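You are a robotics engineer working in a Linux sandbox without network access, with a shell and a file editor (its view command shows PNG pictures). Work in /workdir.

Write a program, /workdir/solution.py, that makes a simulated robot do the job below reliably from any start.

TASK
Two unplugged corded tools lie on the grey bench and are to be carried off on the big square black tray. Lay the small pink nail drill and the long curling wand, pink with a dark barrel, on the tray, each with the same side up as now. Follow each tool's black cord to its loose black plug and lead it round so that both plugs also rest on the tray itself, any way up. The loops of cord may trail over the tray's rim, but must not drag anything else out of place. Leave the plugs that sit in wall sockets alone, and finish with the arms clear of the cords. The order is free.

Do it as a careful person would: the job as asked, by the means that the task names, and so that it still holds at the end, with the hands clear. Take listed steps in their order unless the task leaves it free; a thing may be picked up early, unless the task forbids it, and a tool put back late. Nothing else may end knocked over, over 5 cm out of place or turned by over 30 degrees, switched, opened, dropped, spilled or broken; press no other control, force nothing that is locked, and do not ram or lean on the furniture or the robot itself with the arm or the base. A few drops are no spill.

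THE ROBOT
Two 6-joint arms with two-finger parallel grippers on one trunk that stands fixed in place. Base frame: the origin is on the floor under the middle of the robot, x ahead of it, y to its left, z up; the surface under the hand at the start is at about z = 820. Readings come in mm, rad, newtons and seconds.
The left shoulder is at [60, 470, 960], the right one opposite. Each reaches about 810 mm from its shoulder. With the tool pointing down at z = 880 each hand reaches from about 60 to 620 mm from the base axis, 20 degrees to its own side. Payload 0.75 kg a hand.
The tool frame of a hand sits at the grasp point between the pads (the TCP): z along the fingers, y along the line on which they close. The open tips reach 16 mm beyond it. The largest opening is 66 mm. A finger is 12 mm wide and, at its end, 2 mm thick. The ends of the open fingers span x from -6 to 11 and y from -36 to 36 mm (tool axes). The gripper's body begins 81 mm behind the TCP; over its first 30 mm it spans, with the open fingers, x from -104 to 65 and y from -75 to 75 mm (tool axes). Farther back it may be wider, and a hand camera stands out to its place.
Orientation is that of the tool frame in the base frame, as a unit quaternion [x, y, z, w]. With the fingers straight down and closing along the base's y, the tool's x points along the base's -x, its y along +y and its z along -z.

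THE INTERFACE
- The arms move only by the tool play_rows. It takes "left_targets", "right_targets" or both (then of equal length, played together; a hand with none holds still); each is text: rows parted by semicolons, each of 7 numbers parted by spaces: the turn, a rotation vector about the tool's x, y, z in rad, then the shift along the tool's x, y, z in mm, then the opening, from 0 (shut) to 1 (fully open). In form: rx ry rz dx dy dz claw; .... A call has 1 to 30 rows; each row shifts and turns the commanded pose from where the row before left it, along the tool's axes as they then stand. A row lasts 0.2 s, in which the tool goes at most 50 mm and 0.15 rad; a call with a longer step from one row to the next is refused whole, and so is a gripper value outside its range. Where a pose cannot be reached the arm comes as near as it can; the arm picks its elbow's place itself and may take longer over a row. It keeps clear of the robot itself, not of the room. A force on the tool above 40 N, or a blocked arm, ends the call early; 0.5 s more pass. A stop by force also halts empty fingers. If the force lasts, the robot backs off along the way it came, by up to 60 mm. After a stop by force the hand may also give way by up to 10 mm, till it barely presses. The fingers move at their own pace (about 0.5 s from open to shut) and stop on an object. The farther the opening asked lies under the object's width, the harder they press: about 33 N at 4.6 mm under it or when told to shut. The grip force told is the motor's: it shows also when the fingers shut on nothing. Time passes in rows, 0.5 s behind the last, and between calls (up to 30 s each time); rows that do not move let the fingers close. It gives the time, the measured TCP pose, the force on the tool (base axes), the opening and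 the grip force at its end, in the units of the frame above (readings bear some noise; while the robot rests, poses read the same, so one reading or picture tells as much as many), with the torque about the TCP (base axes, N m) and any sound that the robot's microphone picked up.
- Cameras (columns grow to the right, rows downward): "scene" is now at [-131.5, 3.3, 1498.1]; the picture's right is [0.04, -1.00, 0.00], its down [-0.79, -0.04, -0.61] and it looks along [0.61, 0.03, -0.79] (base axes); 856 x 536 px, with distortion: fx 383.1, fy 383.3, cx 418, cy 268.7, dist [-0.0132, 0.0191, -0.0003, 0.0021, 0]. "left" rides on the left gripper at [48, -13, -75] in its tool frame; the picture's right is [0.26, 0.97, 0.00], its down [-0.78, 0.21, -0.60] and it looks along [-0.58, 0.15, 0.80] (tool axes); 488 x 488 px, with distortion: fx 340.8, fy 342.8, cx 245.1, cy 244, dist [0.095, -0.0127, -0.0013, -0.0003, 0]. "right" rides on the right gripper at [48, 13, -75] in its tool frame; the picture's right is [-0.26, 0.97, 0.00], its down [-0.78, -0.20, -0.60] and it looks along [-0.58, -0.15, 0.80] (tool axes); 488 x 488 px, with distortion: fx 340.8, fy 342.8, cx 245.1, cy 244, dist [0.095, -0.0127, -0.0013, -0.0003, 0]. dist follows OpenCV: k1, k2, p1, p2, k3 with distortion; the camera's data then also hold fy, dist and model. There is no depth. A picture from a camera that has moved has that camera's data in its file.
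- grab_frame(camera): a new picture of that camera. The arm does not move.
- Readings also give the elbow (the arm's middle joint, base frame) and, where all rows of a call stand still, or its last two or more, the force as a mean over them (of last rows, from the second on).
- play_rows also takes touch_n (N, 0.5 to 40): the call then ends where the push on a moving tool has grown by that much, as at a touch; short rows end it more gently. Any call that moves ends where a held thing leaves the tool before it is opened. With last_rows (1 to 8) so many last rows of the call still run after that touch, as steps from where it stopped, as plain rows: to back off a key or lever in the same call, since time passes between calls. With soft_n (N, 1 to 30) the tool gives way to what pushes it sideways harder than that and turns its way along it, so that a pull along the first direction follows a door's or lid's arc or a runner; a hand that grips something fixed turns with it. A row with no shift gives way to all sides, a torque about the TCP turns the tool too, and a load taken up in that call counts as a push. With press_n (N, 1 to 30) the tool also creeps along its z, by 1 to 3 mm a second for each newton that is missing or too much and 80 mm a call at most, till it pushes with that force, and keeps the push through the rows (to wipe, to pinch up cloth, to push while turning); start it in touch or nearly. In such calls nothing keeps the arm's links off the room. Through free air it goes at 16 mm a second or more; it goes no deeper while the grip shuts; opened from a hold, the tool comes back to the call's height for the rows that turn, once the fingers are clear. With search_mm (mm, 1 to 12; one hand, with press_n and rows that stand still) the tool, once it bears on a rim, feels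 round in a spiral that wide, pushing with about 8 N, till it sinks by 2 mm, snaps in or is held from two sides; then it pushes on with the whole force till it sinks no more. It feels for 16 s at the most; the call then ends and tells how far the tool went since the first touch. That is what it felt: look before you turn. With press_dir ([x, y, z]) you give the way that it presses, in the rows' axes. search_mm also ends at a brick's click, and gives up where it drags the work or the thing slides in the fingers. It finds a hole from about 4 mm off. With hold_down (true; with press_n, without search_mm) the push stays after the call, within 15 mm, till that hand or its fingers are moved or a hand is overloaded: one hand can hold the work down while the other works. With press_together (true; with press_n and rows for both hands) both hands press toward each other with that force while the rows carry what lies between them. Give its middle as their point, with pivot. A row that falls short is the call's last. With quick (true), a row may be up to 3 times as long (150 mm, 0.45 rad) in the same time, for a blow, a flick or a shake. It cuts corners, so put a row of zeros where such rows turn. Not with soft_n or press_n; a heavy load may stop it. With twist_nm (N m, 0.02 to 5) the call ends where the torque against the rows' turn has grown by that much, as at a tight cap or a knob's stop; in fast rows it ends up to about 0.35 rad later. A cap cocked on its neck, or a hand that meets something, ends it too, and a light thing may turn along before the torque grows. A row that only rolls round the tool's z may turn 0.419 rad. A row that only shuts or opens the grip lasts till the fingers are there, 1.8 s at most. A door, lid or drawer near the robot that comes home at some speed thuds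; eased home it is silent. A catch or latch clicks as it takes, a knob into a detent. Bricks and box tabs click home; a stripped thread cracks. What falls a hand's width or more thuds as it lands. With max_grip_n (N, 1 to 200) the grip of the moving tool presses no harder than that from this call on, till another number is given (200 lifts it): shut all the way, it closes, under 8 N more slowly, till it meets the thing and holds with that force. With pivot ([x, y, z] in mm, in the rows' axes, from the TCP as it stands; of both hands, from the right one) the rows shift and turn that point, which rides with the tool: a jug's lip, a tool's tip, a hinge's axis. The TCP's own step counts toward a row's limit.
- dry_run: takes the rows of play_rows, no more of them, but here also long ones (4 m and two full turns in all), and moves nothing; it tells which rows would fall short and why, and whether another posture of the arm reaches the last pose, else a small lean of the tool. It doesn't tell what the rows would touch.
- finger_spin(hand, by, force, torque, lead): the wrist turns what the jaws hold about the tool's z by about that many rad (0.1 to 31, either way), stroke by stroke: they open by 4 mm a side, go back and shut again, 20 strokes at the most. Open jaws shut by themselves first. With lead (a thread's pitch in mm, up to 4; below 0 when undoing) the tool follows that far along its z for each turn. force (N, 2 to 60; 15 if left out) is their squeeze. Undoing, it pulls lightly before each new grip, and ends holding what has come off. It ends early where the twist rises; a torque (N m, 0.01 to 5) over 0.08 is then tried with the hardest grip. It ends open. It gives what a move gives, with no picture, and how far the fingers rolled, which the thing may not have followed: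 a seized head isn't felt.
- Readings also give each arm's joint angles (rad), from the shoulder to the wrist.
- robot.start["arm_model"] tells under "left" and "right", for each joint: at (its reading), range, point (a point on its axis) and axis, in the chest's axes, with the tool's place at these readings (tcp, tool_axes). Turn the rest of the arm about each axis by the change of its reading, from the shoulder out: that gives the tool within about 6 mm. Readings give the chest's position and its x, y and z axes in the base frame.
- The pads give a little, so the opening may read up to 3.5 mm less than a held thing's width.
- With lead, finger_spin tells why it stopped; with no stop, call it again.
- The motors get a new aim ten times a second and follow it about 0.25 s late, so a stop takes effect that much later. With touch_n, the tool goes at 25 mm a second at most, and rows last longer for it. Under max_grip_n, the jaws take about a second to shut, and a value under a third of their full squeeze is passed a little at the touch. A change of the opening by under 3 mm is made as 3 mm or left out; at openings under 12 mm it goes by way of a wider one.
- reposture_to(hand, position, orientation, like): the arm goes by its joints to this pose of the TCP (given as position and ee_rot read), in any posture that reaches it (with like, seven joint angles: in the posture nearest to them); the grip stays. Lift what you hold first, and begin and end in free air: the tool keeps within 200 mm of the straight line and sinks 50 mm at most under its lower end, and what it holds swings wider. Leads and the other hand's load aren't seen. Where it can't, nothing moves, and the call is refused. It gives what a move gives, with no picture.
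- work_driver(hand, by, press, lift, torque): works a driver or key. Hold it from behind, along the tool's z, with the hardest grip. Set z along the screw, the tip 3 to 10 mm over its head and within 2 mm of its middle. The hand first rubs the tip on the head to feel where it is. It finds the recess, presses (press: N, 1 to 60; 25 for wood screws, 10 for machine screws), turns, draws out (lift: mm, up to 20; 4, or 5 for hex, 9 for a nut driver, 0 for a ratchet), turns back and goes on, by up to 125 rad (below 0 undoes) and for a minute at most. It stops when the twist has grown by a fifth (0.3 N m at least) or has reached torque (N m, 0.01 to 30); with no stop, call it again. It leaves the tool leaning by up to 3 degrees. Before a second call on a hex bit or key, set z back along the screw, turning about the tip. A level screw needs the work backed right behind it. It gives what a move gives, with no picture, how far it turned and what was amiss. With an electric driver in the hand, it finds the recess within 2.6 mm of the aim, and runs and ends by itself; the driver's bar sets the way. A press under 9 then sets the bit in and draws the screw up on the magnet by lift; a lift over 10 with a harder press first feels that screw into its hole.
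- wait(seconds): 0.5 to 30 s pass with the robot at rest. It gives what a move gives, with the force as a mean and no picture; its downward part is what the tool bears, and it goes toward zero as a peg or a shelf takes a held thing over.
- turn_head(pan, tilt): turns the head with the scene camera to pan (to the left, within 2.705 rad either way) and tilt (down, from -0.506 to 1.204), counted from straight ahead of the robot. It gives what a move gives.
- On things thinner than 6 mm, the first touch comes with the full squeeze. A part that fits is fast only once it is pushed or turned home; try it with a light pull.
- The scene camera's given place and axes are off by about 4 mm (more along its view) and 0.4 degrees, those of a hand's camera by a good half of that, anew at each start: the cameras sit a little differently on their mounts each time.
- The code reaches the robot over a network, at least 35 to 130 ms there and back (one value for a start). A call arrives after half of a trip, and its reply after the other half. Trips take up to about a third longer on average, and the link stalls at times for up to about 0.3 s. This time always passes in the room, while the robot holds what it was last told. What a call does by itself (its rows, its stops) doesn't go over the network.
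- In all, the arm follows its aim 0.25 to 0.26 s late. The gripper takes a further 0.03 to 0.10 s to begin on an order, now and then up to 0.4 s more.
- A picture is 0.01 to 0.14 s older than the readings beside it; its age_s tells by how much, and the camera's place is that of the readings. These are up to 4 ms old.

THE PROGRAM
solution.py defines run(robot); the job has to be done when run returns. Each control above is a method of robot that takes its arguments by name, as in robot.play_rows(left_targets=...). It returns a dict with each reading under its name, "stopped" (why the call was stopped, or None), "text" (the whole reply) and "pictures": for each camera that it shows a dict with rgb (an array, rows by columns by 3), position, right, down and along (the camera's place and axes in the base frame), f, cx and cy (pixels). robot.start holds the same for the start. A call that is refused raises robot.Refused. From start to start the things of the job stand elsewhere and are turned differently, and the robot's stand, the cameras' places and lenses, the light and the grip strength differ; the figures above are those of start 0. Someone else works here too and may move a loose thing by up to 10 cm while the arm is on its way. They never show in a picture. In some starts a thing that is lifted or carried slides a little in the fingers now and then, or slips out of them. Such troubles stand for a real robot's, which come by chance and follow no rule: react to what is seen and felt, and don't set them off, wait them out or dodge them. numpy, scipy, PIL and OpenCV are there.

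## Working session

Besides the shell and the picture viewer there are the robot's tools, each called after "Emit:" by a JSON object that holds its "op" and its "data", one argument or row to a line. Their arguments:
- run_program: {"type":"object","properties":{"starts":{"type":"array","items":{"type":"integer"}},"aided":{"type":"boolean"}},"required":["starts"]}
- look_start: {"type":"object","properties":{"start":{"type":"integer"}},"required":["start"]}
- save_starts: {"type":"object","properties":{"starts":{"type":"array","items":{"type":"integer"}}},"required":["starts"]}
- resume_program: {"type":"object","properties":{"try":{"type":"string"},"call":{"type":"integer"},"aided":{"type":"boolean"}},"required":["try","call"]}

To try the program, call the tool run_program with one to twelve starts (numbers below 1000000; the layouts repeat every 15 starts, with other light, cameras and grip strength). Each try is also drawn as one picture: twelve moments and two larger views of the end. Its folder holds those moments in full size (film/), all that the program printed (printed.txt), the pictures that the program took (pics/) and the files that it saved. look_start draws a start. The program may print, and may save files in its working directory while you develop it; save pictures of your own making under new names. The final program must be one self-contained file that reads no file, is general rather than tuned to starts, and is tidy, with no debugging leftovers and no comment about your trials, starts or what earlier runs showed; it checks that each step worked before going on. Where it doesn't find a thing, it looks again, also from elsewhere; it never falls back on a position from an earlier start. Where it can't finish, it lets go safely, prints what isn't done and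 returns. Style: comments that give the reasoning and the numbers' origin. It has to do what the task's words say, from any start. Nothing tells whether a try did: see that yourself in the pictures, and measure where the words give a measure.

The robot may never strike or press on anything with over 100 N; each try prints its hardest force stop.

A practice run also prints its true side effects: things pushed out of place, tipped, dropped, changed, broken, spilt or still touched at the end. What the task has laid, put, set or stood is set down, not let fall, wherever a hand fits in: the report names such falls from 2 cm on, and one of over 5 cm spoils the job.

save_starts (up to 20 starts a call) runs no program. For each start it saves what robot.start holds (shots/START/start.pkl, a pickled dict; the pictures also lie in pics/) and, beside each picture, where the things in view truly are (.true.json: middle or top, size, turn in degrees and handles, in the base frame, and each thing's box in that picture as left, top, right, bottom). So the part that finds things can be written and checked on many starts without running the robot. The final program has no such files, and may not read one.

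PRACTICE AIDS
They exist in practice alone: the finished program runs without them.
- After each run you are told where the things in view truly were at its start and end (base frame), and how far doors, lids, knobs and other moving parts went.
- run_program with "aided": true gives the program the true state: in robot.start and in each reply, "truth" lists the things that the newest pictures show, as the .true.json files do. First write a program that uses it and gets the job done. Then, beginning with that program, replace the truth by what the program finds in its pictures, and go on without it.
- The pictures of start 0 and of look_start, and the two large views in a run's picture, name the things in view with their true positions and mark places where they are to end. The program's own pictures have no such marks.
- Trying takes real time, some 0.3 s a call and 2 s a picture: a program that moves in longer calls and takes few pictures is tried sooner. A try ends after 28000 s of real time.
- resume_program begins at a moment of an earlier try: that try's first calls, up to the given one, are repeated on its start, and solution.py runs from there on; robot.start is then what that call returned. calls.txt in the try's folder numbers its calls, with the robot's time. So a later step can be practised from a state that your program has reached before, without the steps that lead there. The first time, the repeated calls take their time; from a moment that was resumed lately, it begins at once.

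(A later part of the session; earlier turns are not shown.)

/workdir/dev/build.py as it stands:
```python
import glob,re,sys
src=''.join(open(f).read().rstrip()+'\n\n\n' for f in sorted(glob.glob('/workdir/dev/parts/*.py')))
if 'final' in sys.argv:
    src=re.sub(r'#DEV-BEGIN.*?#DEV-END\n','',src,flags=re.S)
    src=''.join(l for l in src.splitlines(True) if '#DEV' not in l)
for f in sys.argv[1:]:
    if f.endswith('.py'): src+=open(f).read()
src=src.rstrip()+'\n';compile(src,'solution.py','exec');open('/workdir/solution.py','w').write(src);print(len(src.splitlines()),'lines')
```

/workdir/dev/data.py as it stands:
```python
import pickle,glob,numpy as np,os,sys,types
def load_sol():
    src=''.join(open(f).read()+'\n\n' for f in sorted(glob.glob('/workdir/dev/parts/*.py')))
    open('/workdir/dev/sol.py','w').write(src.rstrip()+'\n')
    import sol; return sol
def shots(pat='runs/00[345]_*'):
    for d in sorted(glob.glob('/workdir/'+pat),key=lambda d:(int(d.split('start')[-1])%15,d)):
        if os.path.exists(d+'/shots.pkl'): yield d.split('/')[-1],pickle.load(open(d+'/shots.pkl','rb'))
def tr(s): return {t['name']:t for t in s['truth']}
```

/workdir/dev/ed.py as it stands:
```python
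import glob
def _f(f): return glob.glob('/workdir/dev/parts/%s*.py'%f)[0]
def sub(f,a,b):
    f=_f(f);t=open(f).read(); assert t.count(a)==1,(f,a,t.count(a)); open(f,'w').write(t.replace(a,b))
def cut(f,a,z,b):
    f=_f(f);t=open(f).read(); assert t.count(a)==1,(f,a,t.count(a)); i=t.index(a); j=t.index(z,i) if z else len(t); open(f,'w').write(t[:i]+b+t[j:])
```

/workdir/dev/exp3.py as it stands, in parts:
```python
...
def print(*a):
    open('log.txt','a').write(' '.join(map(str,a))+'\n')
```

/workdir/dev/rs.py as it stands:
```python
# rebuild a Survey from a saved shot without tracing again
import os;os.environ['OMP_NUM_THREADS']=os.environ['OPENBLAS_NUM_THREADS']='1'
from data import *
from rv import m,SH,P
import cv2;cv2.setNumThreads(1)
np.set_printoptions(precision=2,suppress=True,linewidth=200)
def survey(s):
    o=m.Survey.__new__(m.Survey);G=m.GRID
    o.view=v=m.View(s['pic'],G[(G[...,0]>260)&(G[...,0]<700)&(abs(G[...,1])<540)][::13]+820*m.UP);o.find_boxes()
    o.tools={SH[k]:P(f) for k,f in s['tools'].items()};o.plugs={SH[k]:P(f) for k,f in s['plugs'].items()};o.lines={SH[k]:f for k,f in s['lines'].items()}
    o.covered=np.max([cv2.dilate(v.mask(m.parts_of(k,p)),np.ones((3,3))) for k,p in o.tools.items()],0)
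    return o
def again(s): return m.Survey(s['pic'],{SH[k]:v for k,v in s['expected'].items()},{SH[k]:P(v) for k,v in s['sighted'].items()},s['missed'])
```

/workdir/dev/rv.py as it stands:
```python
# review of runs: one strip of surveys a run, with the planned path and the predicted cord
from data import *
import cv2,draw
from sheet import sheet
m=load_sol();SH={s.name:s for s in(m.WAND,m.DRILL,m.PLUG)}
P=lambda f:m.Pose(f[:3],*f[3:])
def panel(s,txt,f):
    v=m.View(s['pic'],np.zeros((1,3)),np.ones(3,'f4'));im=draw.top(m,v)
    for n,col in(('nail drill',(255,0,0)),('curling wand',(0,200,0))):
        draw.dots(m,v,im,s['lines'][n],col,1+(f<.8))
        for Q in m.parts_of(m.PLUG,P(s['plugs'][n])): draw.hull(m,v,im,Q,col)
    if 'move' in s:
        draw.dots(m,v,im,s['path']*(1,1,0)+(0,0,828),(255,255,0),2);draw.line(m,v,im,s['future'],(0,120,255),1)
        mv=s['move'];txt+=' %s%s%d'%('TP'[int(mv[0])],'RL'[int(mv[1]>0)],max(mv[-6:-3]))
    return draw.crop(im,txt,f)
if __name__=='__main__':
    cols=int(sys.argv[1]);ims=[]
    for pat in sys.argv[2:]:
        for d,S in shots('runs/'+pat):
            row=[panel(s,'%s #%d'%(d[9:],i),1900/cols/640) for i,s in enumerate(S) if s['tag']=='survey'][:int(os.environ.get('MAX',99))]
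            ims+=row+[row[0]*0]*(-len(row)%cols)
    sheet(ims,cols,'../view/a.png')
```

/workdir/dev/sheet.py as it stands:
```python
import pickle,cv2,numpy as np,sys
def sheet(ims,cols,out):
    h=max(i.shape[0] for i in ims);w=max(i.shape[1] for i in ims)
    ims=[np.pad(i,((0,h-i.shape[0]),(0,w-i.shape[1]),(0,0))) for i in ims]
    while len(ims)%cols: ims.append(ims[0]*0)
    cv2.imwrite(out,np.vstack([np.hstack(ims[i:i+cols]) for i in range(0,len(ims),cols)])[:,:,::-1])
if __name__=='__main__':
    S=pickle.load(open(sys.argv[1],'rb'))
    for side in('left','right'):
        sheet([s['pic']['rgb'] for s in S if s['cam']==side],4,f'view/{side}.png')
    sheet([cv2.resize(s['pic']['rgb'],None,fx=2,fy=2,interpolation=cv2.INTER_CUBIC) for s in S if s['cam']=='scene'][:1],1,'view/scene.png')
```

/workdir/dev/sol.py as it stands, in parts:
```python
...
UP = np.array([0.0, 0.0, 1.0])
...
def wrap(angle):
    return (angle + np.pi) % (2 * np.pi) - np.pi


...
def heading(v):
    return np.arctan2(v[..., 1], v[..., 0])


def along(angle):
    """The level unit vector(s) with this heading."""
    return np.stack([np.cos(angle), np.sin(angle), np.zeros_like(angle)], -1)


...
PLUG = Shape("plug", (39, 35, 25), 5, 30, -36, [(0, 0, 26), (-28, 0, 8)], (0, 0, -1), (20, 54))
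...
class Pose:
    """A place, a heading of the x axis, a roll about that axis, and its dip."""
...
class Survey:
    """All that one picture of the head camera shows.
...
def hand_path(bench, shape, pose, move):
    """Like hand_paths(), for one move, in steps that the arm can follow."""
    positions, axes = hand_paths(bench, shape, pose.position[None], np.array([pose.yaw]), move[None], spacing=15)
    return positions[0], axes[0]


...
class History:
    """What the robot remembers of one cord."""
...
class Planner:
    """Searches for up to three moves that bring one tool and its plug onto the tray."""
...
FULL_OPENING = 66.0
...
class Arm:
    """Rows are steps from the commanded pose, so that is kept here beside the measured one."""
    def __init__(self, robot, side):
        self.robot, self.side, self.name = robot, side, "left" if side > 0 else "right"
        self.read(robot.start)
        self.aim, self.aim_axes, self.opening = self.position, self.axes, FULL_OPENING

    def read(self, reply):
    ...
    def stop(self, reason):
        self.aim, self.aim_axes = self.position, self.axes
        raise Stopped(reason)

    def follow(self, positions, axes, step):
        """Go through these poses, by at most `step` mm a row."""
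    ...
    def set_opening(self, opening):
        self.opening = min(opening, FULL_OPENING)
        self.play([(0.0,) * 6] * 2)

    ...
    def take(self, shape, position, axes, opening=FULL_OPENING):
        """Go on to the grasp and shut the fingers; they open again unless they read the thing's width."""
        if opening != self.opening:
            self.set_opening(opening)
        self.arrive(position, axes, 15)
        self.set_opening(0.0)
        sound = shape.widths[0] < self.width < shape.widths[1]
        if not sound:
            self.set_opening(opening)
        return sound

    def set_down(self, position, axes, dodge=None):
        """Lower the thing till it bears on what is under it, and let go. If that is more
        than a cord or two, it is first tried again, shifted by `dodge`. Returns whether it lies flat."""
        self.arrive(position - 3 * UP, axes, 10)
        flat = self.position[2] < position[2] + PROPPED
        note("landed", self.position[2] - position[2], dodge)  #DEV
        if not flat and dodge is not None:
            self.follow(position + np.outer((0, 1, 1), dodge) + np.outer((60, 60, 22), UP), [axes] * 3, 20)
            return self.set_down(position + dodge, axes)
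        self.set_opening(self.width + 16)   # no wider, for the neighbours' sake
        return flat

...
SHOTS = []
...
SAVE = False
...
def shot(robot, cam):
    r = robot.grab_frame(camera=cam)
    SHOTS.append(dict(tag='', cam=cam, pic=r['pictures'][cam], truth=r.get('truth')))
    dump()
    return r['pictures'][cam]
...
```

View /workdir/view/a.png

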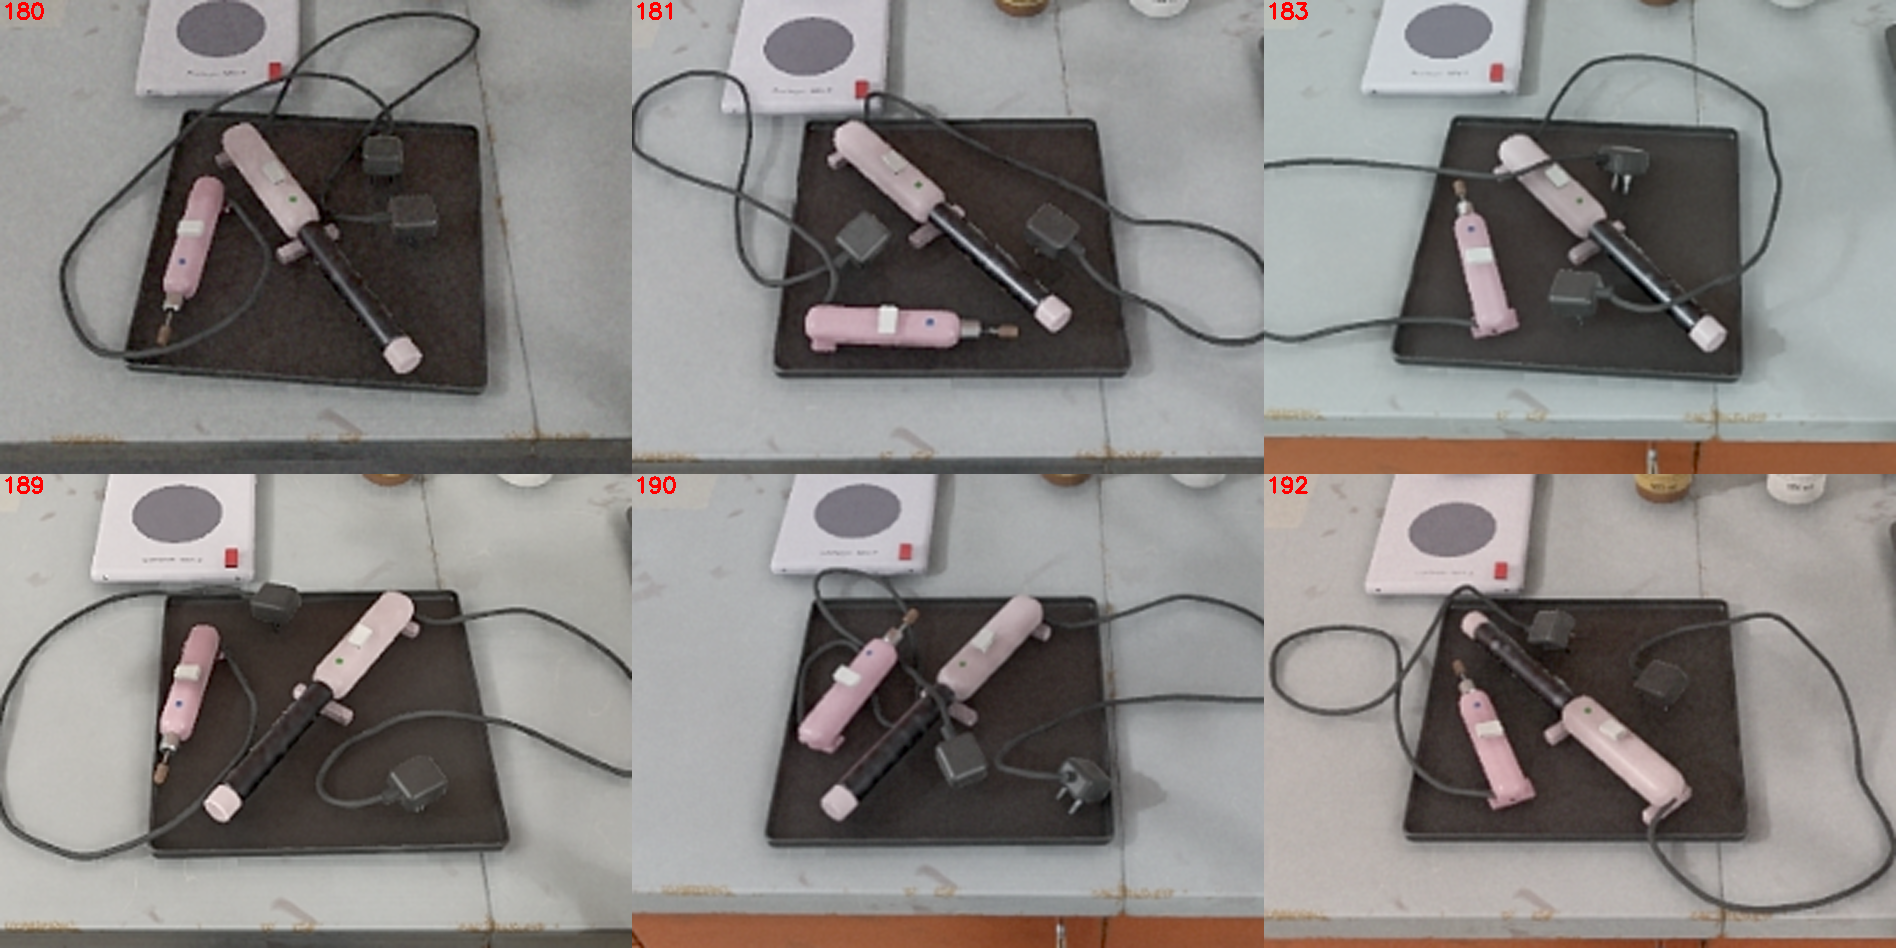

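```bash
cd /workdir/dev && cut -c1-170 ../runs/024_start190/log.txt | grep -v "^pairs\|^doubts" | sed 's/ q \[.*\]//' | head -90; MAX=9 python rv.py 3 '024_start190'
```

```text
    left 2.00 [ 320.  470. 1120.] [ 2.4 -0.6 -1.7] F [10.0, 0.5, 9.1] w 66.10 
    right 4.50 [ 320. -470. 1120.] [ 0.3 -0.4 -7.4] F [-3.6, 0.9, -9.7] w 66.10 
SURVEY 0 ('curl', 0, 0, 392) ('nail', 0, 0, 388)
  attempt [(8.9, [0, 1])]
  attempt [(8.3, [0, 1])]
PLAN curling wand 8.28 
      [  0.    -1.     0.     0.     0.     0.55  -0.08   0.28 487.4   34.54   2.4   64.36  75.6   73.39 -22.28 104.63   0.35] 
      [  1.    -1.     0.     0.     0.     0.1    0.01   0.01 364.97  -4.04  -0.97  62.    62.    73.55 -18.15  58.48   0.5 ]
    right 46.30 [ 468. -166.  975.] [-1.5  1.4  7.4] F [2.0, 3.3, 7.2] w 66.10 
    right 47.10 [ 468. -166.  945.] [-0.1  2.4  7.9] F [1.7, 2.7, 6.5] w 66.10 
close 3 curling wand [ -5.6 -10.6  -1. ] 0.05 0.00 match 0.93
    right 48.70 [ 469. -176.  877.] [-0.1  3.6  7.6] F [1.4, 3.6, 6.3] w 66.10 
close 4 curling wand [-2.7  7.4 -4. ] 0.01 0.00 match 0.80
    right 50.20 [ 487. -161.  838.] [-4.5  0.6  2.2] F [-12.5, -8.6, 4.5] w 66.10 
    right 51.40 [ 487. -161.  838.] [-3.5  1.7  1.8] F [-12.8, -10.7, 1.1] w 34.40 
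    right 57.60 [452.  56. 900.] [-2.9  1.2  1.3] F [-0.2, 0.3, 1.9] w 34.20 
tray shift [-1.  0.  0.] 0.00
    right 58.90 [452.  56. 879.] [-3.   1.8  1.8] F [2.0, 4.7, 2.4] w 34.20 
    right 60.10 [455.  54. 852.] [-3.9  2.9  3.3] F [-0.3, 1.9, 3.6] w 34.20 
landed -1.56 [38.19 34.56 -0.  ]
    right 61.30 [455.  54. 852.] [-2.3  2.3  3.8] F [-7.0, -10.5, 2.7] w 50.40 
    right 63.30 [398.  45. 967.] [  0.6  -0.6 -23.1] F [-0.3, 0.1, -8.5] w 50.40 
    right 68.80 [ 320. -470. 1120.] [ 3.  -0.9 -4.5] F [12.1, 0.4, 5.7] w 66.10 
SURVEY 6 ('curl', 0, 0, 388) ('nail', 0, 0, 384)
  attempt [(5.1, [1, 0])]
PLAN curling wand 5.07 
      [  1.    -1.     0.     0.     0.    -0.05   0.     0.   344.14 -17.45  -0.1   62.    62.    62.     0.   -32.29   0.  ] 
      [  0.     1.     1.     0.     0.     0.3    0.03  -0.01 504.11  38.36   2.41  62.    62.    62.    -0.16   3.61   0.18]
    right 97.70 [ 410. -326.  977.] [-5.2 -1.4  1.6] F [-11.9, -5.8, -3.0] w 66.10 
    right 98.40 [ 410. -326.  947.] [0.3 2.1 6.4] F [1.6, 0.3, 5.5] w 66.10 
close 7 plug [  6.9 -12.3   0. ] 0.06 -0.10 match 0.95
    right 100.60 [ 444. -344.  887.] [-2.6  3.5  2.8] F [-4.8, 0.1, 4.5] w 66.10 
close 8 plug [-3.2  3.7  0. ] 0.01 -0.06 match 0.93
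    right 102.30 [ 446. -342.  846.] [0.7 3.8 4.5] F [3.9, 0.2, 6.4] w 66.10 
    right 104.00 [ 446. -342.  846.] [1.2 3.8 4. ] F [8.3, 0.3, 10.0] w 35.30 
    right 110.00 [346. -23. 897.] [ 0.3 -0.8  5.3] F [-4.1, -6.7, 1.5] w 35.30 
tray shift [-2.  0.  0.] 0.00
    right 111.30 [346. -23. 875.] [1.3 1.4 7.4] F [2.3, 4.5, 5.5] w 35.30 
    right 112.70 [345. -24. 843.] [ 1.6  3.6 10.6] F [5.7, 7.4, 10.5] w 35.30 
landed 0.20 None
    right 113.80 [345. -24. 843.] [0.6 2.5 6.1] F [3.9, 5.3, 4.7] w 51.20 
    right 115.80 [341. -21. 977.] [  0.8  -0.4 -20.6] F [-0.9, -1.1, -10.1] w 51.50 
    right 118.70 [ 320. -470. 1120.] [ 0.8  1.3 -9.4] F [0.7, 1.1, -9.1] w 66.10 
SURVEY 10 ('curl', 0, 1, 360) ('nail', 0, 0, 384)
  attempt [(1.8, [0])]
PLAN curling wand 1.79 
      [  0.     1.     1.     0.     0.     0.34   0.04  -0.01 504.06  43.54   2.47  62.    62.    62.   -25.62   3.39   0.23]
    left 131.80 [406.  65. 967.] [-1.3  4.1  0.6] F [-11.0, 15.1, -2.2] w 66.10 
    left 132.60 [406.  65. 937.] [ 1.9 -0.6  7.1] F [2.8, -3.2, 7.0] w 66.10 
close 11 curling wand [-0.8 -0.9  2.5] 0.02 0.00 match 0.90
    left 134.10 [445.  53. 887.] [-2.9  1.3  1.2] F [-13.4, 15.1, -0.1] w 66.10 
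close 12 curling wand [-0.2 -1.   0. ] -0.00 0.00 match 0.76
    left 135.40 [465.  45. 850.] [-2.4  1.4  0.8] F [-15.2, 16.3, 2.7] w 66.10 
    left 136.70 [465.  45. 850.] [-2.   0.6  0.9] F [-15.9, 17.3, 0.2] w 33.60 
    left 139.30 [475.  66. 896.] [-0.6 -0.3 -3.6] F [6.5, -7.7, 1.9] w 33.60 
tray shift [0. 0. 0.] 0.00
    left 140.60 [475.  66. 873.] [-0.1 -1.5  1.9] F [3.4, -4.2, 2.9] w 33.60 
    left 141.80 [475.  67. 846.] [ 0.4 -1.7  6.6] F [1.9, -3.3, 6.8] w 33.60 
landed 1.68 [15.19 31.59  0.  ]
    left 143.80 [475.  67. 846.] [ 0.2 -1.5  6.4] F [-5.0, 5.4, -2.0] w 49.80 
    left 145.70 [451.  84. 976.] [  1.2   1.8 -22. ] F [-0.3, 1.6, -9.1] w 49.80 
    left 148.50 [ 320.  470. 1120.] [ 2.8 -0.2 -8.9] F [1.6, 0.5, -9.7] w 65.80 
SURVEY 14 ('curl', 1, 0, 360) ('nail', 0, 0, 388)
  attempt [(2.1, [1])]
PLAN curling wand 2.10 
      [  1.     1.     0.     0.     0.     0.25   0.02  -0.06 357.24   1.74  -1.3  107.67 113.18  62.    -5.65  -5.5    0.02]
    left 161.80 [323. -18. 979.] [-0.1  3.8  0.9] F [-10.8, 23.1, -8.1] w 65.80 
    left 162.60 [323. -18. 949.] [1.1 0.6 6.6] F [3.4, -3.9, 7.0] w 65.80 
close 15 plug [ 5.5 13.3  0. ] 0.43 0.00 match 0.78
NO GRASP
    left 166.60 [ 320.  470. 1120.] [ 2.4 -0.6 -7.6] F [0.4, -0.5, -8.8] w 65.80 
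SURVEY 16 ('curl', 1, 1, 348) ('nail', 0, 0, 388)
  attempt [(9.6, [1, 0])]
  attempt [(9.1, [1, 0])]
  attempt [(8.7, [1, 0])]
PLAN nail drill 8.69 
      [  1.     1.     1.     0.     0.    -0.02   0.1    0.08 349.24  84.87  -1.95  98.11 187.55 156.46 -56.89   0.75   0.24] 
      [  0.     1.     0.     0.     0.     0.13   0.01  -0.06 455.84 164.85  -0.55  70.12  62.    63.05 -56.19  15.08   0.06]
    left 200.40 [552. 482. 979.] [-1.4  0.2 -0.8] F [-24.8, -0.2, -7.9] w 65.80 
    left 201.20 [552. 482. 949.] [1.  0.5 5.6] F [5.1, 1.0, 6.6] w 65.80 
close 17 plug [ 1.6 -1.5  0. ] 0.09 0.00 match 0.93
    left 203.40 [550. 456. 888.] [1.6 1.2 5. ] F [5.3, -0.5, 6.0] w 65.80 
close 18 plug [-0.8  0.7  1.2] 0.00 -0.04 match 0.92
    left 205.10 [544. 456. 844.] [ 2.7 -0.2  4.5] F [6.4, 0.3, 6.2] w 65.80 
    left 206.40 [544. 456. 844.] [ 2.9 -0.4  4. ] F [5.6, 0.5, 6.8] w 35.00 
    left 213.00 [350.  84. 899.] [ 29.1 145.5 133.2] F [-11.0, 9.3, -6.3] w 35.00 
    left 217.40 [350.  84. 899.] [ 1.4 -0.1  5.5] F [2.1, -3.0, 5.4] w 35.30 
tray shift [-1.  0.  0.] -0.01
    left 218.70 [350.  84. 877.] [ 1.6 -0.1  4.8] F [2.9, -3.2, 5.1] w 35.30 
    left 219.80 [348.  84. 847.] [ 3.  -0.6  8.1] F [2.3, -2.5, 7.8] w 35.30 
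```

View /workdir/view/a.png

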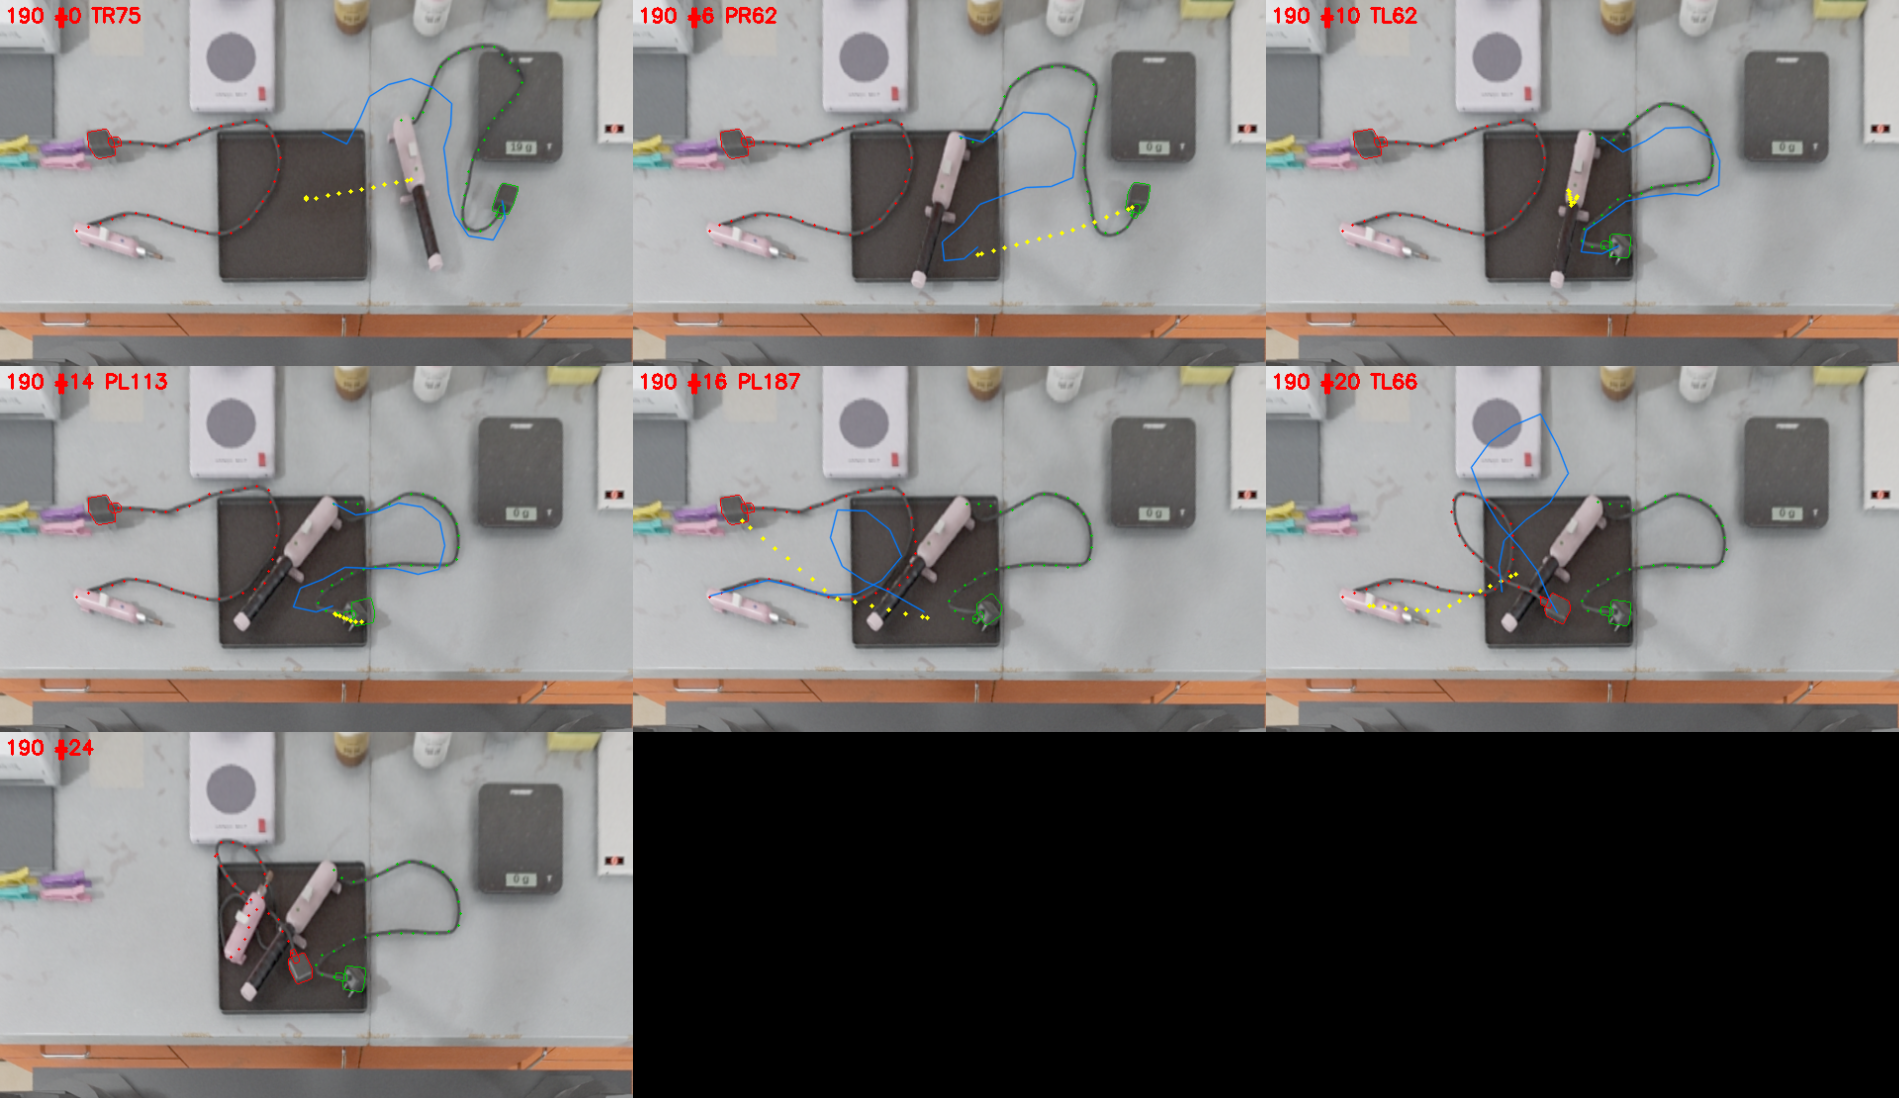

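```bash
cd /workdir/runs/024_start190 && ls film; sed -n 26,42p calls.txt; grep -rl "dropped" /workdir/runs/*/*.txt | head
```

```text
00_0s.png
01_46s.png
02_58s.png
03_69s.png
04_104s.png
05_119s.png
06_132s.png
07_148s.png
08_168s.png
09_217s.png
10_261s.png
11_283s.png
26 100.6 s play_rows
27 100.6 s grab_frame
28 102.3 s play_rows
29 104.0 s play_rows
30 110.0 s play_rows
31 110.1 s grab_frame
32 111.3 s play_rows
33 112.7 s play_rows
34 113.8 s play_rows
35 115.8 s play_rows
36 118.7 s play_rows
37 119.8 s turn_head
38 119.8 s grab_frame
39 131.8 s play_rows
40 132.6 s play_rows
41 132.6 s grab_frame
42 134.1 s play_rows
```

```bash
cd /workdir/dev && cat > x1.py <<'E'
def run(robot):
    global SAVE; SAVE = True
    arm = Arm(robot, -1)
    arm.aim = arm.position - (1.6, 3.6, 10.6); arm.opening = 0.0
    def see():
        shot(robot, "right")
        t = [t for t in SHOTS[-1]['truth'] if t['name'] == 'curling wand plug']
        print(arm.position.round(), arm.width, t and (t[0]['centre'], t[0]['yaw'], t[0].get('tilt')))
    see()
    arm.set_opening(arm.width + 16); see()
    back = (np.r_[arm.position[:2], arm.aim[2]] - np.outer((12, 30, 45, 60, 75, 90), arm.aim_axes[:, 2]) + np.outer((0, 0, 0, 15, 30, 45), UP))
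    for p in back:
        arm.follow([p], [arm.aim_axes], 25); see()
E
python build.py x1.py
```

```text
2176 lines
```

Emit:
{"op": "resume_program", "data": {
  "try": "024_start190",
  "call": 33,
  "aided": true
}}

```text
start 190: the program ran to its end; ended at 120 s after 15 calls; force stops 0; side effects: wand plug was dropped, not set down; picture: runs/025_start190/film.png
truly, at the start (base frame, mm): nail drill middle [366.0, 445.0, 834.0], turned -108.0 degrees; serving tray middle [443.0, 84.0, 827.0], turned 1.0 degrees; curling wand middle [453.0, -167.0, 841.0], turned -76.0 degrees; curling wand plug middle [442.0, -337.0, 841.0], turned -107.0 degrees; nail drill plug middle [544.0, 456.0, 841.0], turned 13.0 degrees; curling wand switch middle [521.0, -151.0, 865.0], turned to -12.0 degrees (shut -12.0, open 12.0); nail drill bit middle [336.0, 352.0, 834.0], turned to -0.0 degrees (shut 0.0, open 360.0); nail drill cord middle [487.0, 273.0, 833.0]; nail drill switch middle [367.0, 449.0, 851.0], turned to -12.0 degrees (shut -12.0, open 12.0); colour mixer paddle middle [712.0, 205.0, 1083.0], turned to 0.0 degrees (shut 0.0, open 360.0)
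truly, at the end (base frame, mm): nail drill middle [366.0, 445.0, 834.0], turned -108.0 degrees; serving tray middle [443.0, 84.0, 827.0], turned 1.0 degrees; curling wand middle [417.0, 55.0, 845.0], turned -102.0 degrees; curling wand plug middle [336.0, -20.0, 952.0], turned -129.0 degrees; nail drill plug middle [544.0, 456.0, 841.0], turned 13.0 degrees; curling wand switch middle [485.0, 40.0, 869.0], turned to -12.0 degrees (shut -12.0, open 12.0); curling wand cord middle [484.0, -76.0, 867.0]; nail drill switch middle [367.0, 449.0, 851.0], turned to -12.0 degrees (shut -12.0, open 12.0); nail drill bit middle [336.0, 352.0, 834.0], turned to -0.0 degrees (shut 0.0, open 360.0); nail drill cord middle [487.0, 273.0, 833.0]; sectioning clip lever middle [530.0, 545.0, 832.0], turned to -0.0 degrees (shut 0.0, open 30.0); sectioning clip middle [530.0, 545.0, 821.0], turned -93.0 degrees; colour mixer switch middle [654.0, 143.0, 841.0], turned to -12.0 degrees (shut -12.0, open 12.0); sectioning clip lever middle [558.0, 545.0, 832.0], turned to -0.0 degrees (shut 0.0, open 30.0); sectioning clip middle [558.0, 545.0, 821.0], turned -91.0 degrees; sectioning clip lever middle [530.0, 655.0, 832.0], turned to -0.0 degrees (shut 0.0, open 30.0)
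truly, parts that move: curling wand switch turns from -12 (shut) to 12 (open) degrees: -12 at the start, -12 to -12 on the way, -12 at the end; nail drill bit turns from 0 (shut) to 360 (open) degrees: -0 at the start, -0 to -0 on the way, -0 at the end; nail drill switch turns from -12 (shut) to 12 (open) degrees: -12 at the start, -12 to -12 on the way, -12 at the end; colour mixer paddle turns from 0 (shut) to 360 (open) degrees: 0 at the start, 0 to 0 on the way, 0 at the end; sectioning clip lever turns from 0 (shut) to 30 (open) degrees: -0 at the start, -0 to -0 on the way, -0 at the end; sectioning clip lever turns from 0 (shut) to 30 (open) degrees: -0 at the start, -0 to -0 on the way, -0 at the end; sectioning clip lever turns from 0 (shut) to 30 (open) degrees: -0 at the start, -0 to -0 on the way, -0 at the end; sectioning clip lever turns from 0 (shut) to 30 (open) degrees: -0 at the start, -0 to -0 on the way, -0 at the end
[347. -20. 853.] 35.3 ([339.0, -18.0, 846.0], -93.0, 5)
[346. -22. 849.] 51.2 ([340.0, -19.0, 845.0], -130.0, 14)
[343. -23. 851.] 51.5 ([339.0, -21.0, 846.0], -131.0, 10)
[342. -25. 857.] 51.5 ([337.0, -23.0, 851.0], -131.0, 10)
[342. -25. 867.] 51.5 ([337.0, -23.0, 862.0], -131.0, 9)
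[342. -24. 897.] 51.5 ([336.0, -23.0, 892.0], -131.0, 11)
[342. -23. 927.] 51.5 ([336.0, -21.0, 922.0], -131.0, 13)
[341. -22. 957.] 51.5 ([336.0, -20.0, 951.0], -129.0, 21)
```

```bash
cd /workdir/dev && sed -i 's/arm.set_opening(arm.width + 16)/arm.set_opening(66)/' x1.py && python build.py x1.py
```

```text
2176 lines
```

Emit:
{"op": "resume_program", "data": {
  "try": "024_start190",
  "call": 33,
  "aided": true
}}

```text
start 190: the program ran to its end; ended at 120 s after 15 calls; force stops 0; side effects: none; picture: runs/026_start190/film.png
truly, at the start (base frame, mm): nail drill middle [366.0, 445.0, 834.0], turned -108.0 degrees; serving tray middle [443.0, 84.0, 827.0], turned 1.0 degrees; curling wand middle [453.0, -167.0, 841.0], turned -76.0 degrees; curling wand plug middle [442.0, -337.0, 841.0], turned -107.0 degrees; nail drill plug middle [544.0, 456.0, 841.0], turned 13.0 degrees; curling wand switch middle [521.0, -151.0, 865.0], turned to -12.0 degrees (shut -12.0, open 12.0); nail drill bit middle [336.0, 352.0, 834.0], turned to -0.0 degrees (shut 0.0, open 360.0); nail drill cord middle [487.0, 273.0, 833.0]; nail drill switch middle [367.0, 449.0, 851.0], turned to -12.0 degrees (shut -12.0, open 12.0); colour mixer paddle middle [712.0, 205.0, 1083.0], turned to 0.0 degrees (shut 0.0, open 360.0)
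truly, at the end (base frame, mm): nail drill middle [366.0, 445.0, 834.0], turned -108.0 degrees; serving tray middle [443.0, 84.0, 827.0], turned 1.0 degrees; curling wand middle [417.0, 55.0, 845.0], turned -102.0 degrees; curling wand plug middle [332.0, -18.0, 845.0], turned -159.0 degrees; nail drill plug middle [544.0, 456.0, 841.0], turned 13.0 degrees; curling wand switch middle [485.0, 40.0, 869.0], turned to -12.0 degrees (shut -12.0, open 12.0); curling wand cord middle [506.0, -86.0, 835.0]; nail drill switch middle [367.0, 449.0, 851.0], turned to -12.0 degrees (shut -12.0, open 12.0); nail drill bit middle [336.0, 352.0, 834.0], turned to -0.0 degrees (shut 0.0, open 360.0); nail drill cord middle [487.0, 273.0, 833.0]; sectioning clip lever middle [530.0, 545.0, 832.0], turned to -0.0 degrees (shut 0.0, open 30.0); sectioning clip middle [530.0, 545.0, 821.0], turned -93.0 degrees; colour mixer switch middle [654.0, 143.0, 841.0], turned to -12.0 degrees (shut -12.0, open 12.0); sectioning clip lever middle [558.0, 545.0, 832.0], turned to -0.0 degrees (shut 0.0, open 30.0); sectioning clip middle [558.0, 545.0, 821.0], turned -91.0 degrees; sectioning clip lever middle [530.0, 655.0, 832.0], turned to -0.0 degrees (shut 0.0, open 30.0)
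truly, parts that move: curling wand switch turns from -12 (shut) to 12 (open) degrees: -12 at the start, -12 to -12 on the way, -12 at the end; nail drill bit turns from 0 (shut) to 360 (open) degrees: -0 at the start, -0 to -0 on the way, -0 at the end; nail drill switch turns from -12 (shut) to 12 (open) degrees: -12 at the start, -12 to -12 on the way, -12 at the end; colour mixer paddle turns from 0 (shut) to 360 (open) degrees: 0 at the start, 0 to 0 on the way, 0 at the end; colour mixer switch turns from -12 (shut) to 12 (open) degrees: -12 at the start, -12 to -12 on the way, -12 at the end; sectioning clip lever turns from 0 (shut) to 30 (open) degrees: -0 at the start, -0 to -0 on the way, -0 at the end; sectioning clip lever turns from 0 (shut) to 30 (open) degrees: -0 at the start, -0 to -0 on the way, -0 at the end; sectioning clip lever turns from 0 (shut) to 30 (open) degrees: -0 at the start, -0 to -0 on the way, -0 at the end
[347. -20. 853.] 35.3 ([339.0, -18.0, 846.0], -93.0, 5)
[346. -22. 849.] 66.1 ([332.0, -18.0, 845.0], -159.0, 1)
[344. -23. 851.] 66.1 ([332.0, -18.0, 845.0], -159.0, 1)
[342. -24. 857.] 66.1 ([332.0, -18.0, 845.0], -159.0, 1)
[342. -24. 869.] 66.1 ([332.0, -18.0, 845.0], -159.0, 1)
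[342. -24. 898.] 66.1 ([332.0, -18.0, 845.0], -159.0, 1)
[342. -22. 929.] 66.1 ([332.0, -18.0, 845.0], -159.0, 1)
[342. -22. 958.] 66.1 ([332.0, -18.0, 845.0], -159.0, 1)
```

```bash
cd /workdir/dev && python - <<'E'
import pickle,cv2,numpy as np
R=[]
for d in ('025','026'):
    S=pickle.load(open('/workdir/runs/%s_start190/shots.pkl'%d,'rb'))
    R.append(np.hstack([cv2.resize((255*(S[i]['pic']['rgb'][...,::-1]/255)**.6).astype('u1'),(380,380)) for i in (0,1,4,5,7)]))
cv2.imwrite('/workdir/view/a.png',np.vstack(R))
E
```

```text
(no output)
```

View /workdir/view/a.png

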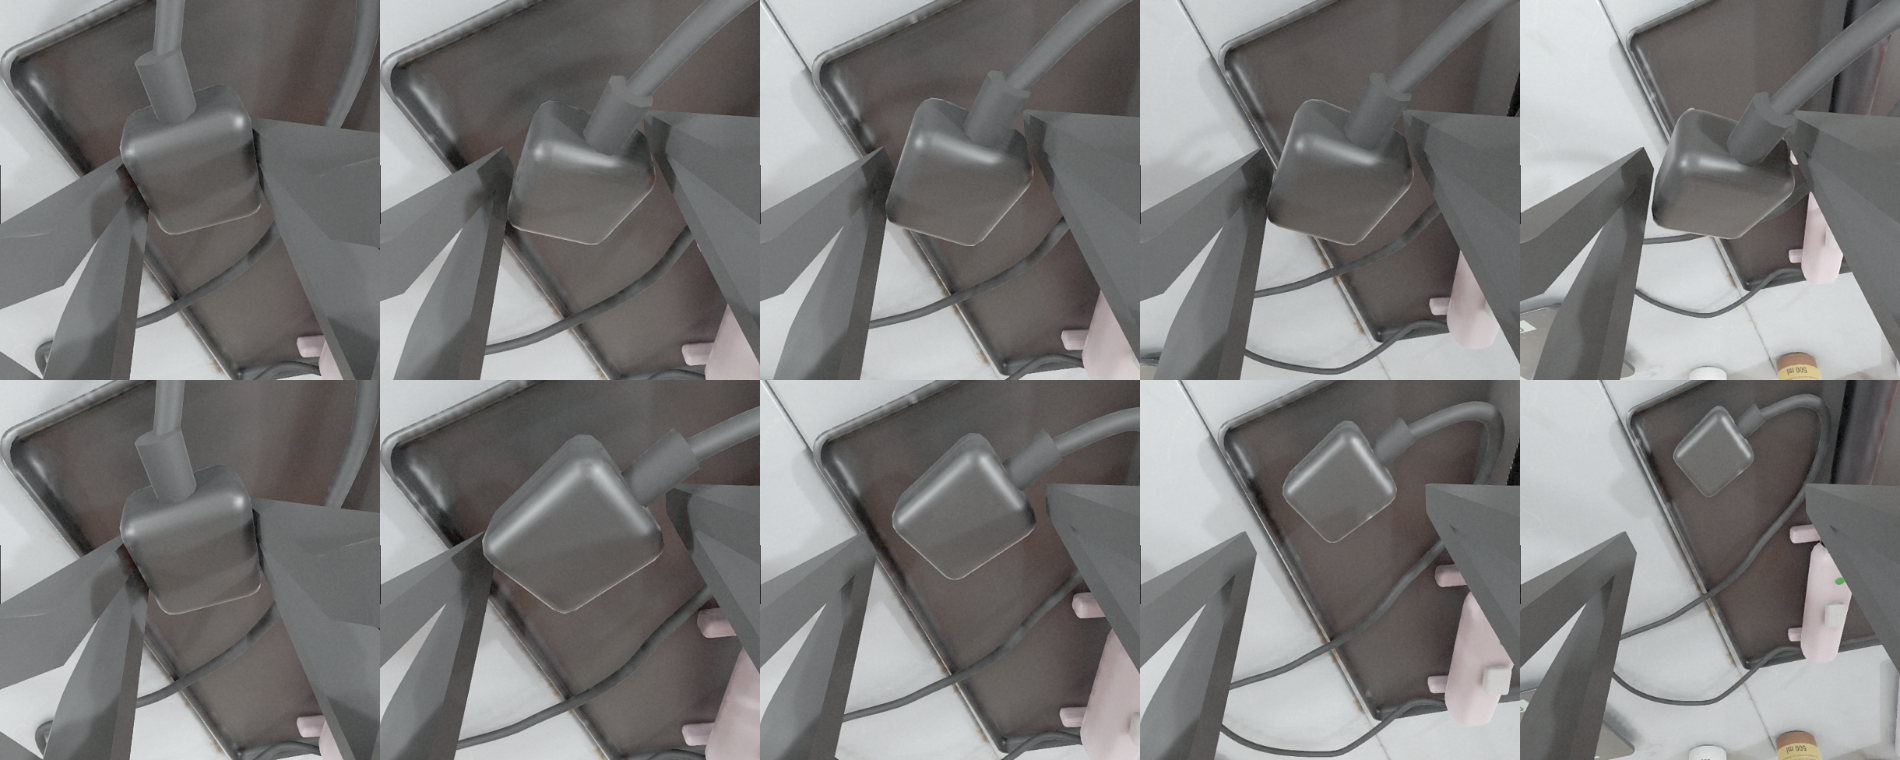

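```bash
cd /workdir/dev && cat > e3.py <<'E'
from ed import *
sub('80','''        self.aim, self.aim_axes, self.opening = self.position, self.axes, FULL_OPENING
''','''        self.aim, self.aim_axes = self.position, self.axes
        self.opening = self.release = FULL_OPENING
''')
sub('80','''        if not sound:
            self.set_opening(opening)
''','''        # A plug that its cord twists would wedge itself between half-open fingers and ride
        # up with them. For other things they open less, for the neighbours' sake.
        self.release = FULL_OPENING if shape is PLUG else self.width + 16
        if not sound:
            self.set_opening(opening)
''')
sub('80','''        self.set_opening(self.width + 16)   # no wider, for the neighbours' sake
''','''        self.set_opening(self.release)
''')
sub('80','''            self.set_opening(self.width + 16)
''','''            self.set_opening(self.release)
''')
E
python e3.py; cat parts/65_reach.py; cat > t32.py <<'E'
from rs import *
S=next(shots('runs/024_start190'))[1];s=S[0];sv=m.Survey(s['pic']);Pl=m.Planner(sv,m.WAND,m.History(),np.random.default_rng(0))
p,a=m.hand_path(Pl.bench,m.WAND,sv.tools[m.WAND],s['move']);T=a[-1]@a[0].T@sv.tools[m.WAND].axes
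print(T.round(2),np.degrees(m.heading(T[:,0])),a[-1].round(2))
E
python t32.py; grep "right 6[01]" ../runs/024_start190/log.txt
```

```text
# ---------------------------------------------------------------- what the arms can do

UPPER_ARM, FOREARM, HAND = 306.0, 300.0, 200.0      # from the robot's arm model
WRIST_REACH = 570.0     # of 606: stretched further, the joints' friction passes for a collision
DOWN = np.diag([-1.0, 1.0, -1.0])

# The fingers' backs and the corners of the gripper's body and camera, in the tool frame.
HAND_POINTS = np.array([(x, y, -40) for x in (-15, 20) for y in (-52, 52)]
                       + [(x, y, -81) for x in (-45, 45) for y in (-75, 0, 75)]
                       + [(-104, 0, -95), (70, 0, -70), (0, 0, -200)], float)


def shoulder_of(side):
    """Side is 1 for the left arm and -1 for the right one."""
    return np.array([60.0, 0.0, 960.0]) + np.multiply.outer(side, (0.0, 470.0, 0.0))


def within_reach(side, position, axes):
    """The hand's axes, leant away from the shoulder just enough for the wrist to reach."""
    out, fingers = position - shoulder_of(side), axes[..., 2]
    far = length(out)
    allowed = np.arccos(np.clip((far ** 2 + HAND ** 2 - WRIST_REACH ** 2) / (2 * HAND * far), -1, 1))
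    actual = np.arccos(np.clip((fingers * out).sum(-1) / far, -1, 1))
    return turn(unit(np.cross(fingers, out)) * np.maximum(actual - allowed, 0)[..., None]) @ axes


def posture(side, positions, axes):
    """The wrist's place from the shoulder and its three joints' angles, with the elbow up,
    along paths of the hand."""
    wrist = positions - HAND * axes[..., 2] - shoulder_of(side)
    far = length(wrist)
    slope = np.arcsin(wrist[..., 2] / far) - np.arccos(
        np.clip((far ** 2 + FOREARM ** 2 - UPPER_ARM ** 2) / (2 * far * FOREARM), -1, 1))
    forearm = along(heading(wrist)) * np.cos(slope)[..., None] + np.multiply.outer(np.sin(slope), UP)
    level, hinge = along(heading(wrist) + np.pi / 2), unit(np.cross(forearm, axes[..., 2]))
    bend = np.arccos(np.clip((forearm * axes[..., 2]).sum(-1), -1, 1))
    twist = np.arccos(np.clip((level * hinge).sum(-1), -1, 1))
    roll = np.unwrap(np.arctan2((hinge * axes[..., 0]).sum(-1), (hinge * axes[..., 1]).sum(-1)))
    return wrist, twist, bend, np.abs(roll)


def strain(side, positions, axes):
    """A cost for paths of the hand; infinite where a joint would come near its end or
    the wrist would pass through straight."""
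    wrist, twist, bend, roll = posture(side, positions, axes)
    far = length(wrist)
    barred = ((far > WRIST_REACH + 2) | (far < 150) | (twist > 1.3) | (bend < 0.33) | (bend > 2.05)
              | (roll > 2.8) | (np.abs(heading(wrist)) > 1.9) | (length(wrist[..., :2]) < 110))
    return np.where(barred, np.inf, 0.3 * ramp(far, 540, 570) + 0.6 * ramp(bend, 0.55, 0.33)
                    + 0.5 * ramp(roll, 2.4, 2.8) + 0.5 * ramp(twist, 0.7, 1.3)).max(-1)
[[-0.95 -0.29 -0.13]
 [ 0.32 -0.89 -0.33]
 [-0.02 -0.35  0.94]] 161.31532287688447 [[ 0.73 -0.28  0.62]
 [-0.48 -0.86  0.17]
 [ 0.48 -0.42 -0.77]]
    right 60.10 [455.  54. 852.] [-3.9  2.9  3.3] F [-0.3, 1.9, 3.6] w 34.20 q [ 1.07  0.94  0.    0.89 -0.63  0.93 -1.38] 
    right 61.30 [455.  54. 852.] [-2.3  2.3  3.8] F [-7.0, -10.5, 2.7] w 50.40 q [ 1.07  0.94  0.    0.89 -0.64  0.93 -1.38] 
```

```bash
cd /workdir/dev && cat > t32.py <<'E'
from rs import *
from types import SimpleNamespace as N
P=lambda a:m.Pose(a[:3],*a[3:])
for pat in('016*','02[024]*'):
 for d,S in shots('runs/'+pat):
  out=d[9:]
  for s in S:
    if 'move' not in s or len(s['move'])!=17: continue
    mv=s['move'];e=int(mv[0]);sh=m.PLUG if e else m.WAND if s['tool'][0]=='c' else m.DRILL;pose=P(s[('tools','plugs')[e]][s['tool']])
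    p,a=m.hand_path(N(survey=N(tray=P(s['tray'])),way_round=np.zeros((6,3))+(400,-400,1100)),sh,pose,mv)
    x=a[-1]@a[0].T@m.along(pose.yaw)
    out+='  %s %d/%d r%d/%d'%(sh.name[0],57.3*a[0][:,1]@m.along(pose.yaw),57.3*m.wrap(m.heading(x)-mv[m.GOAL_YAW]),57.3*a[0][2,1],57.3*a[-1][2,1])
  print(out)
E
python t32.py
```

```text
122  c 0/0 r0/19  p 0/0 r0/5  p 0/0 r2/0  n 0/0 r3/-4
110  c 0/0 r0/1  p 0/0 r-1/2  p 0/0 r0/0  n 0/0 r-2/-3  p 0/0 r0/0
126  c 0/0 r1/0  p 0/0 r-1/-3  p 0/0 r-1/0  p 0/0 r-2/-4  n 0/0 r0/-1
128
129  c 0/0 r1/0  p 0/0 r1/0  n 0/0 r0/-11  p 0/-1 r0/17
180  c 0/0 r-1/0  p 0/0 r-5/0  n 0/0 r0/3  p 0/-4 r-7/-8
181  p 0/0 r-1/0  c 0/0 r0/0  p 0/0 r0/-5  n 0/0 r2/1
183  p 0/0 r0/-5  c 0/0 r0/0  c 0/0 r0/-3  p 0/2 r-2/15  n 0/0 r0/1
49  c 0/0 r1/-1  p 0/0 r0/2  n 0/0 r-1/-1  p 0/0 r-7/4
169  c 0/0 r0/-5  p 0/0 r-3/1  n 0/0 r0/-1  p 0/0 r-2/9
172  p 0/0 r-2/-1  c 0/6 r8/25  n 0/0 r0/0  p 0/0 r0/-1
189  c 0/0 r0/0  p 0/0 r1/-3  p 0/0 r-3/-11  n 0/0 r-11/0  p 0/0 r-8/24  p 0/-1 r-1/24
190  c 0/23 r-4/-24  p 0/0 r0/0  c 0/0 r-2/0  p 0/0 r6/0  p 0/0 r-6/-4  n 0/0 r0/0
161  c 0/0 r0/0  p 0/0 r0/0  n 0/0 r-1/0  p 0/-1 r-9/-15
192  p 0/0 r1/-1  c 0/0 r-1/0  p 0/0 r0/-1  p 0/0 r-2/0  n 0/0 r0/3  p 0/-6 r-2/-17  p 0/3 r-4/-14
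163  p 0/0 r-2/10  p 0/0 r-1/2  p 0/0 r0/9  p 0/0 r0/2  c 0/-1 r0/7  n 0/0 r-12/0  p 0/1 r3/11
```

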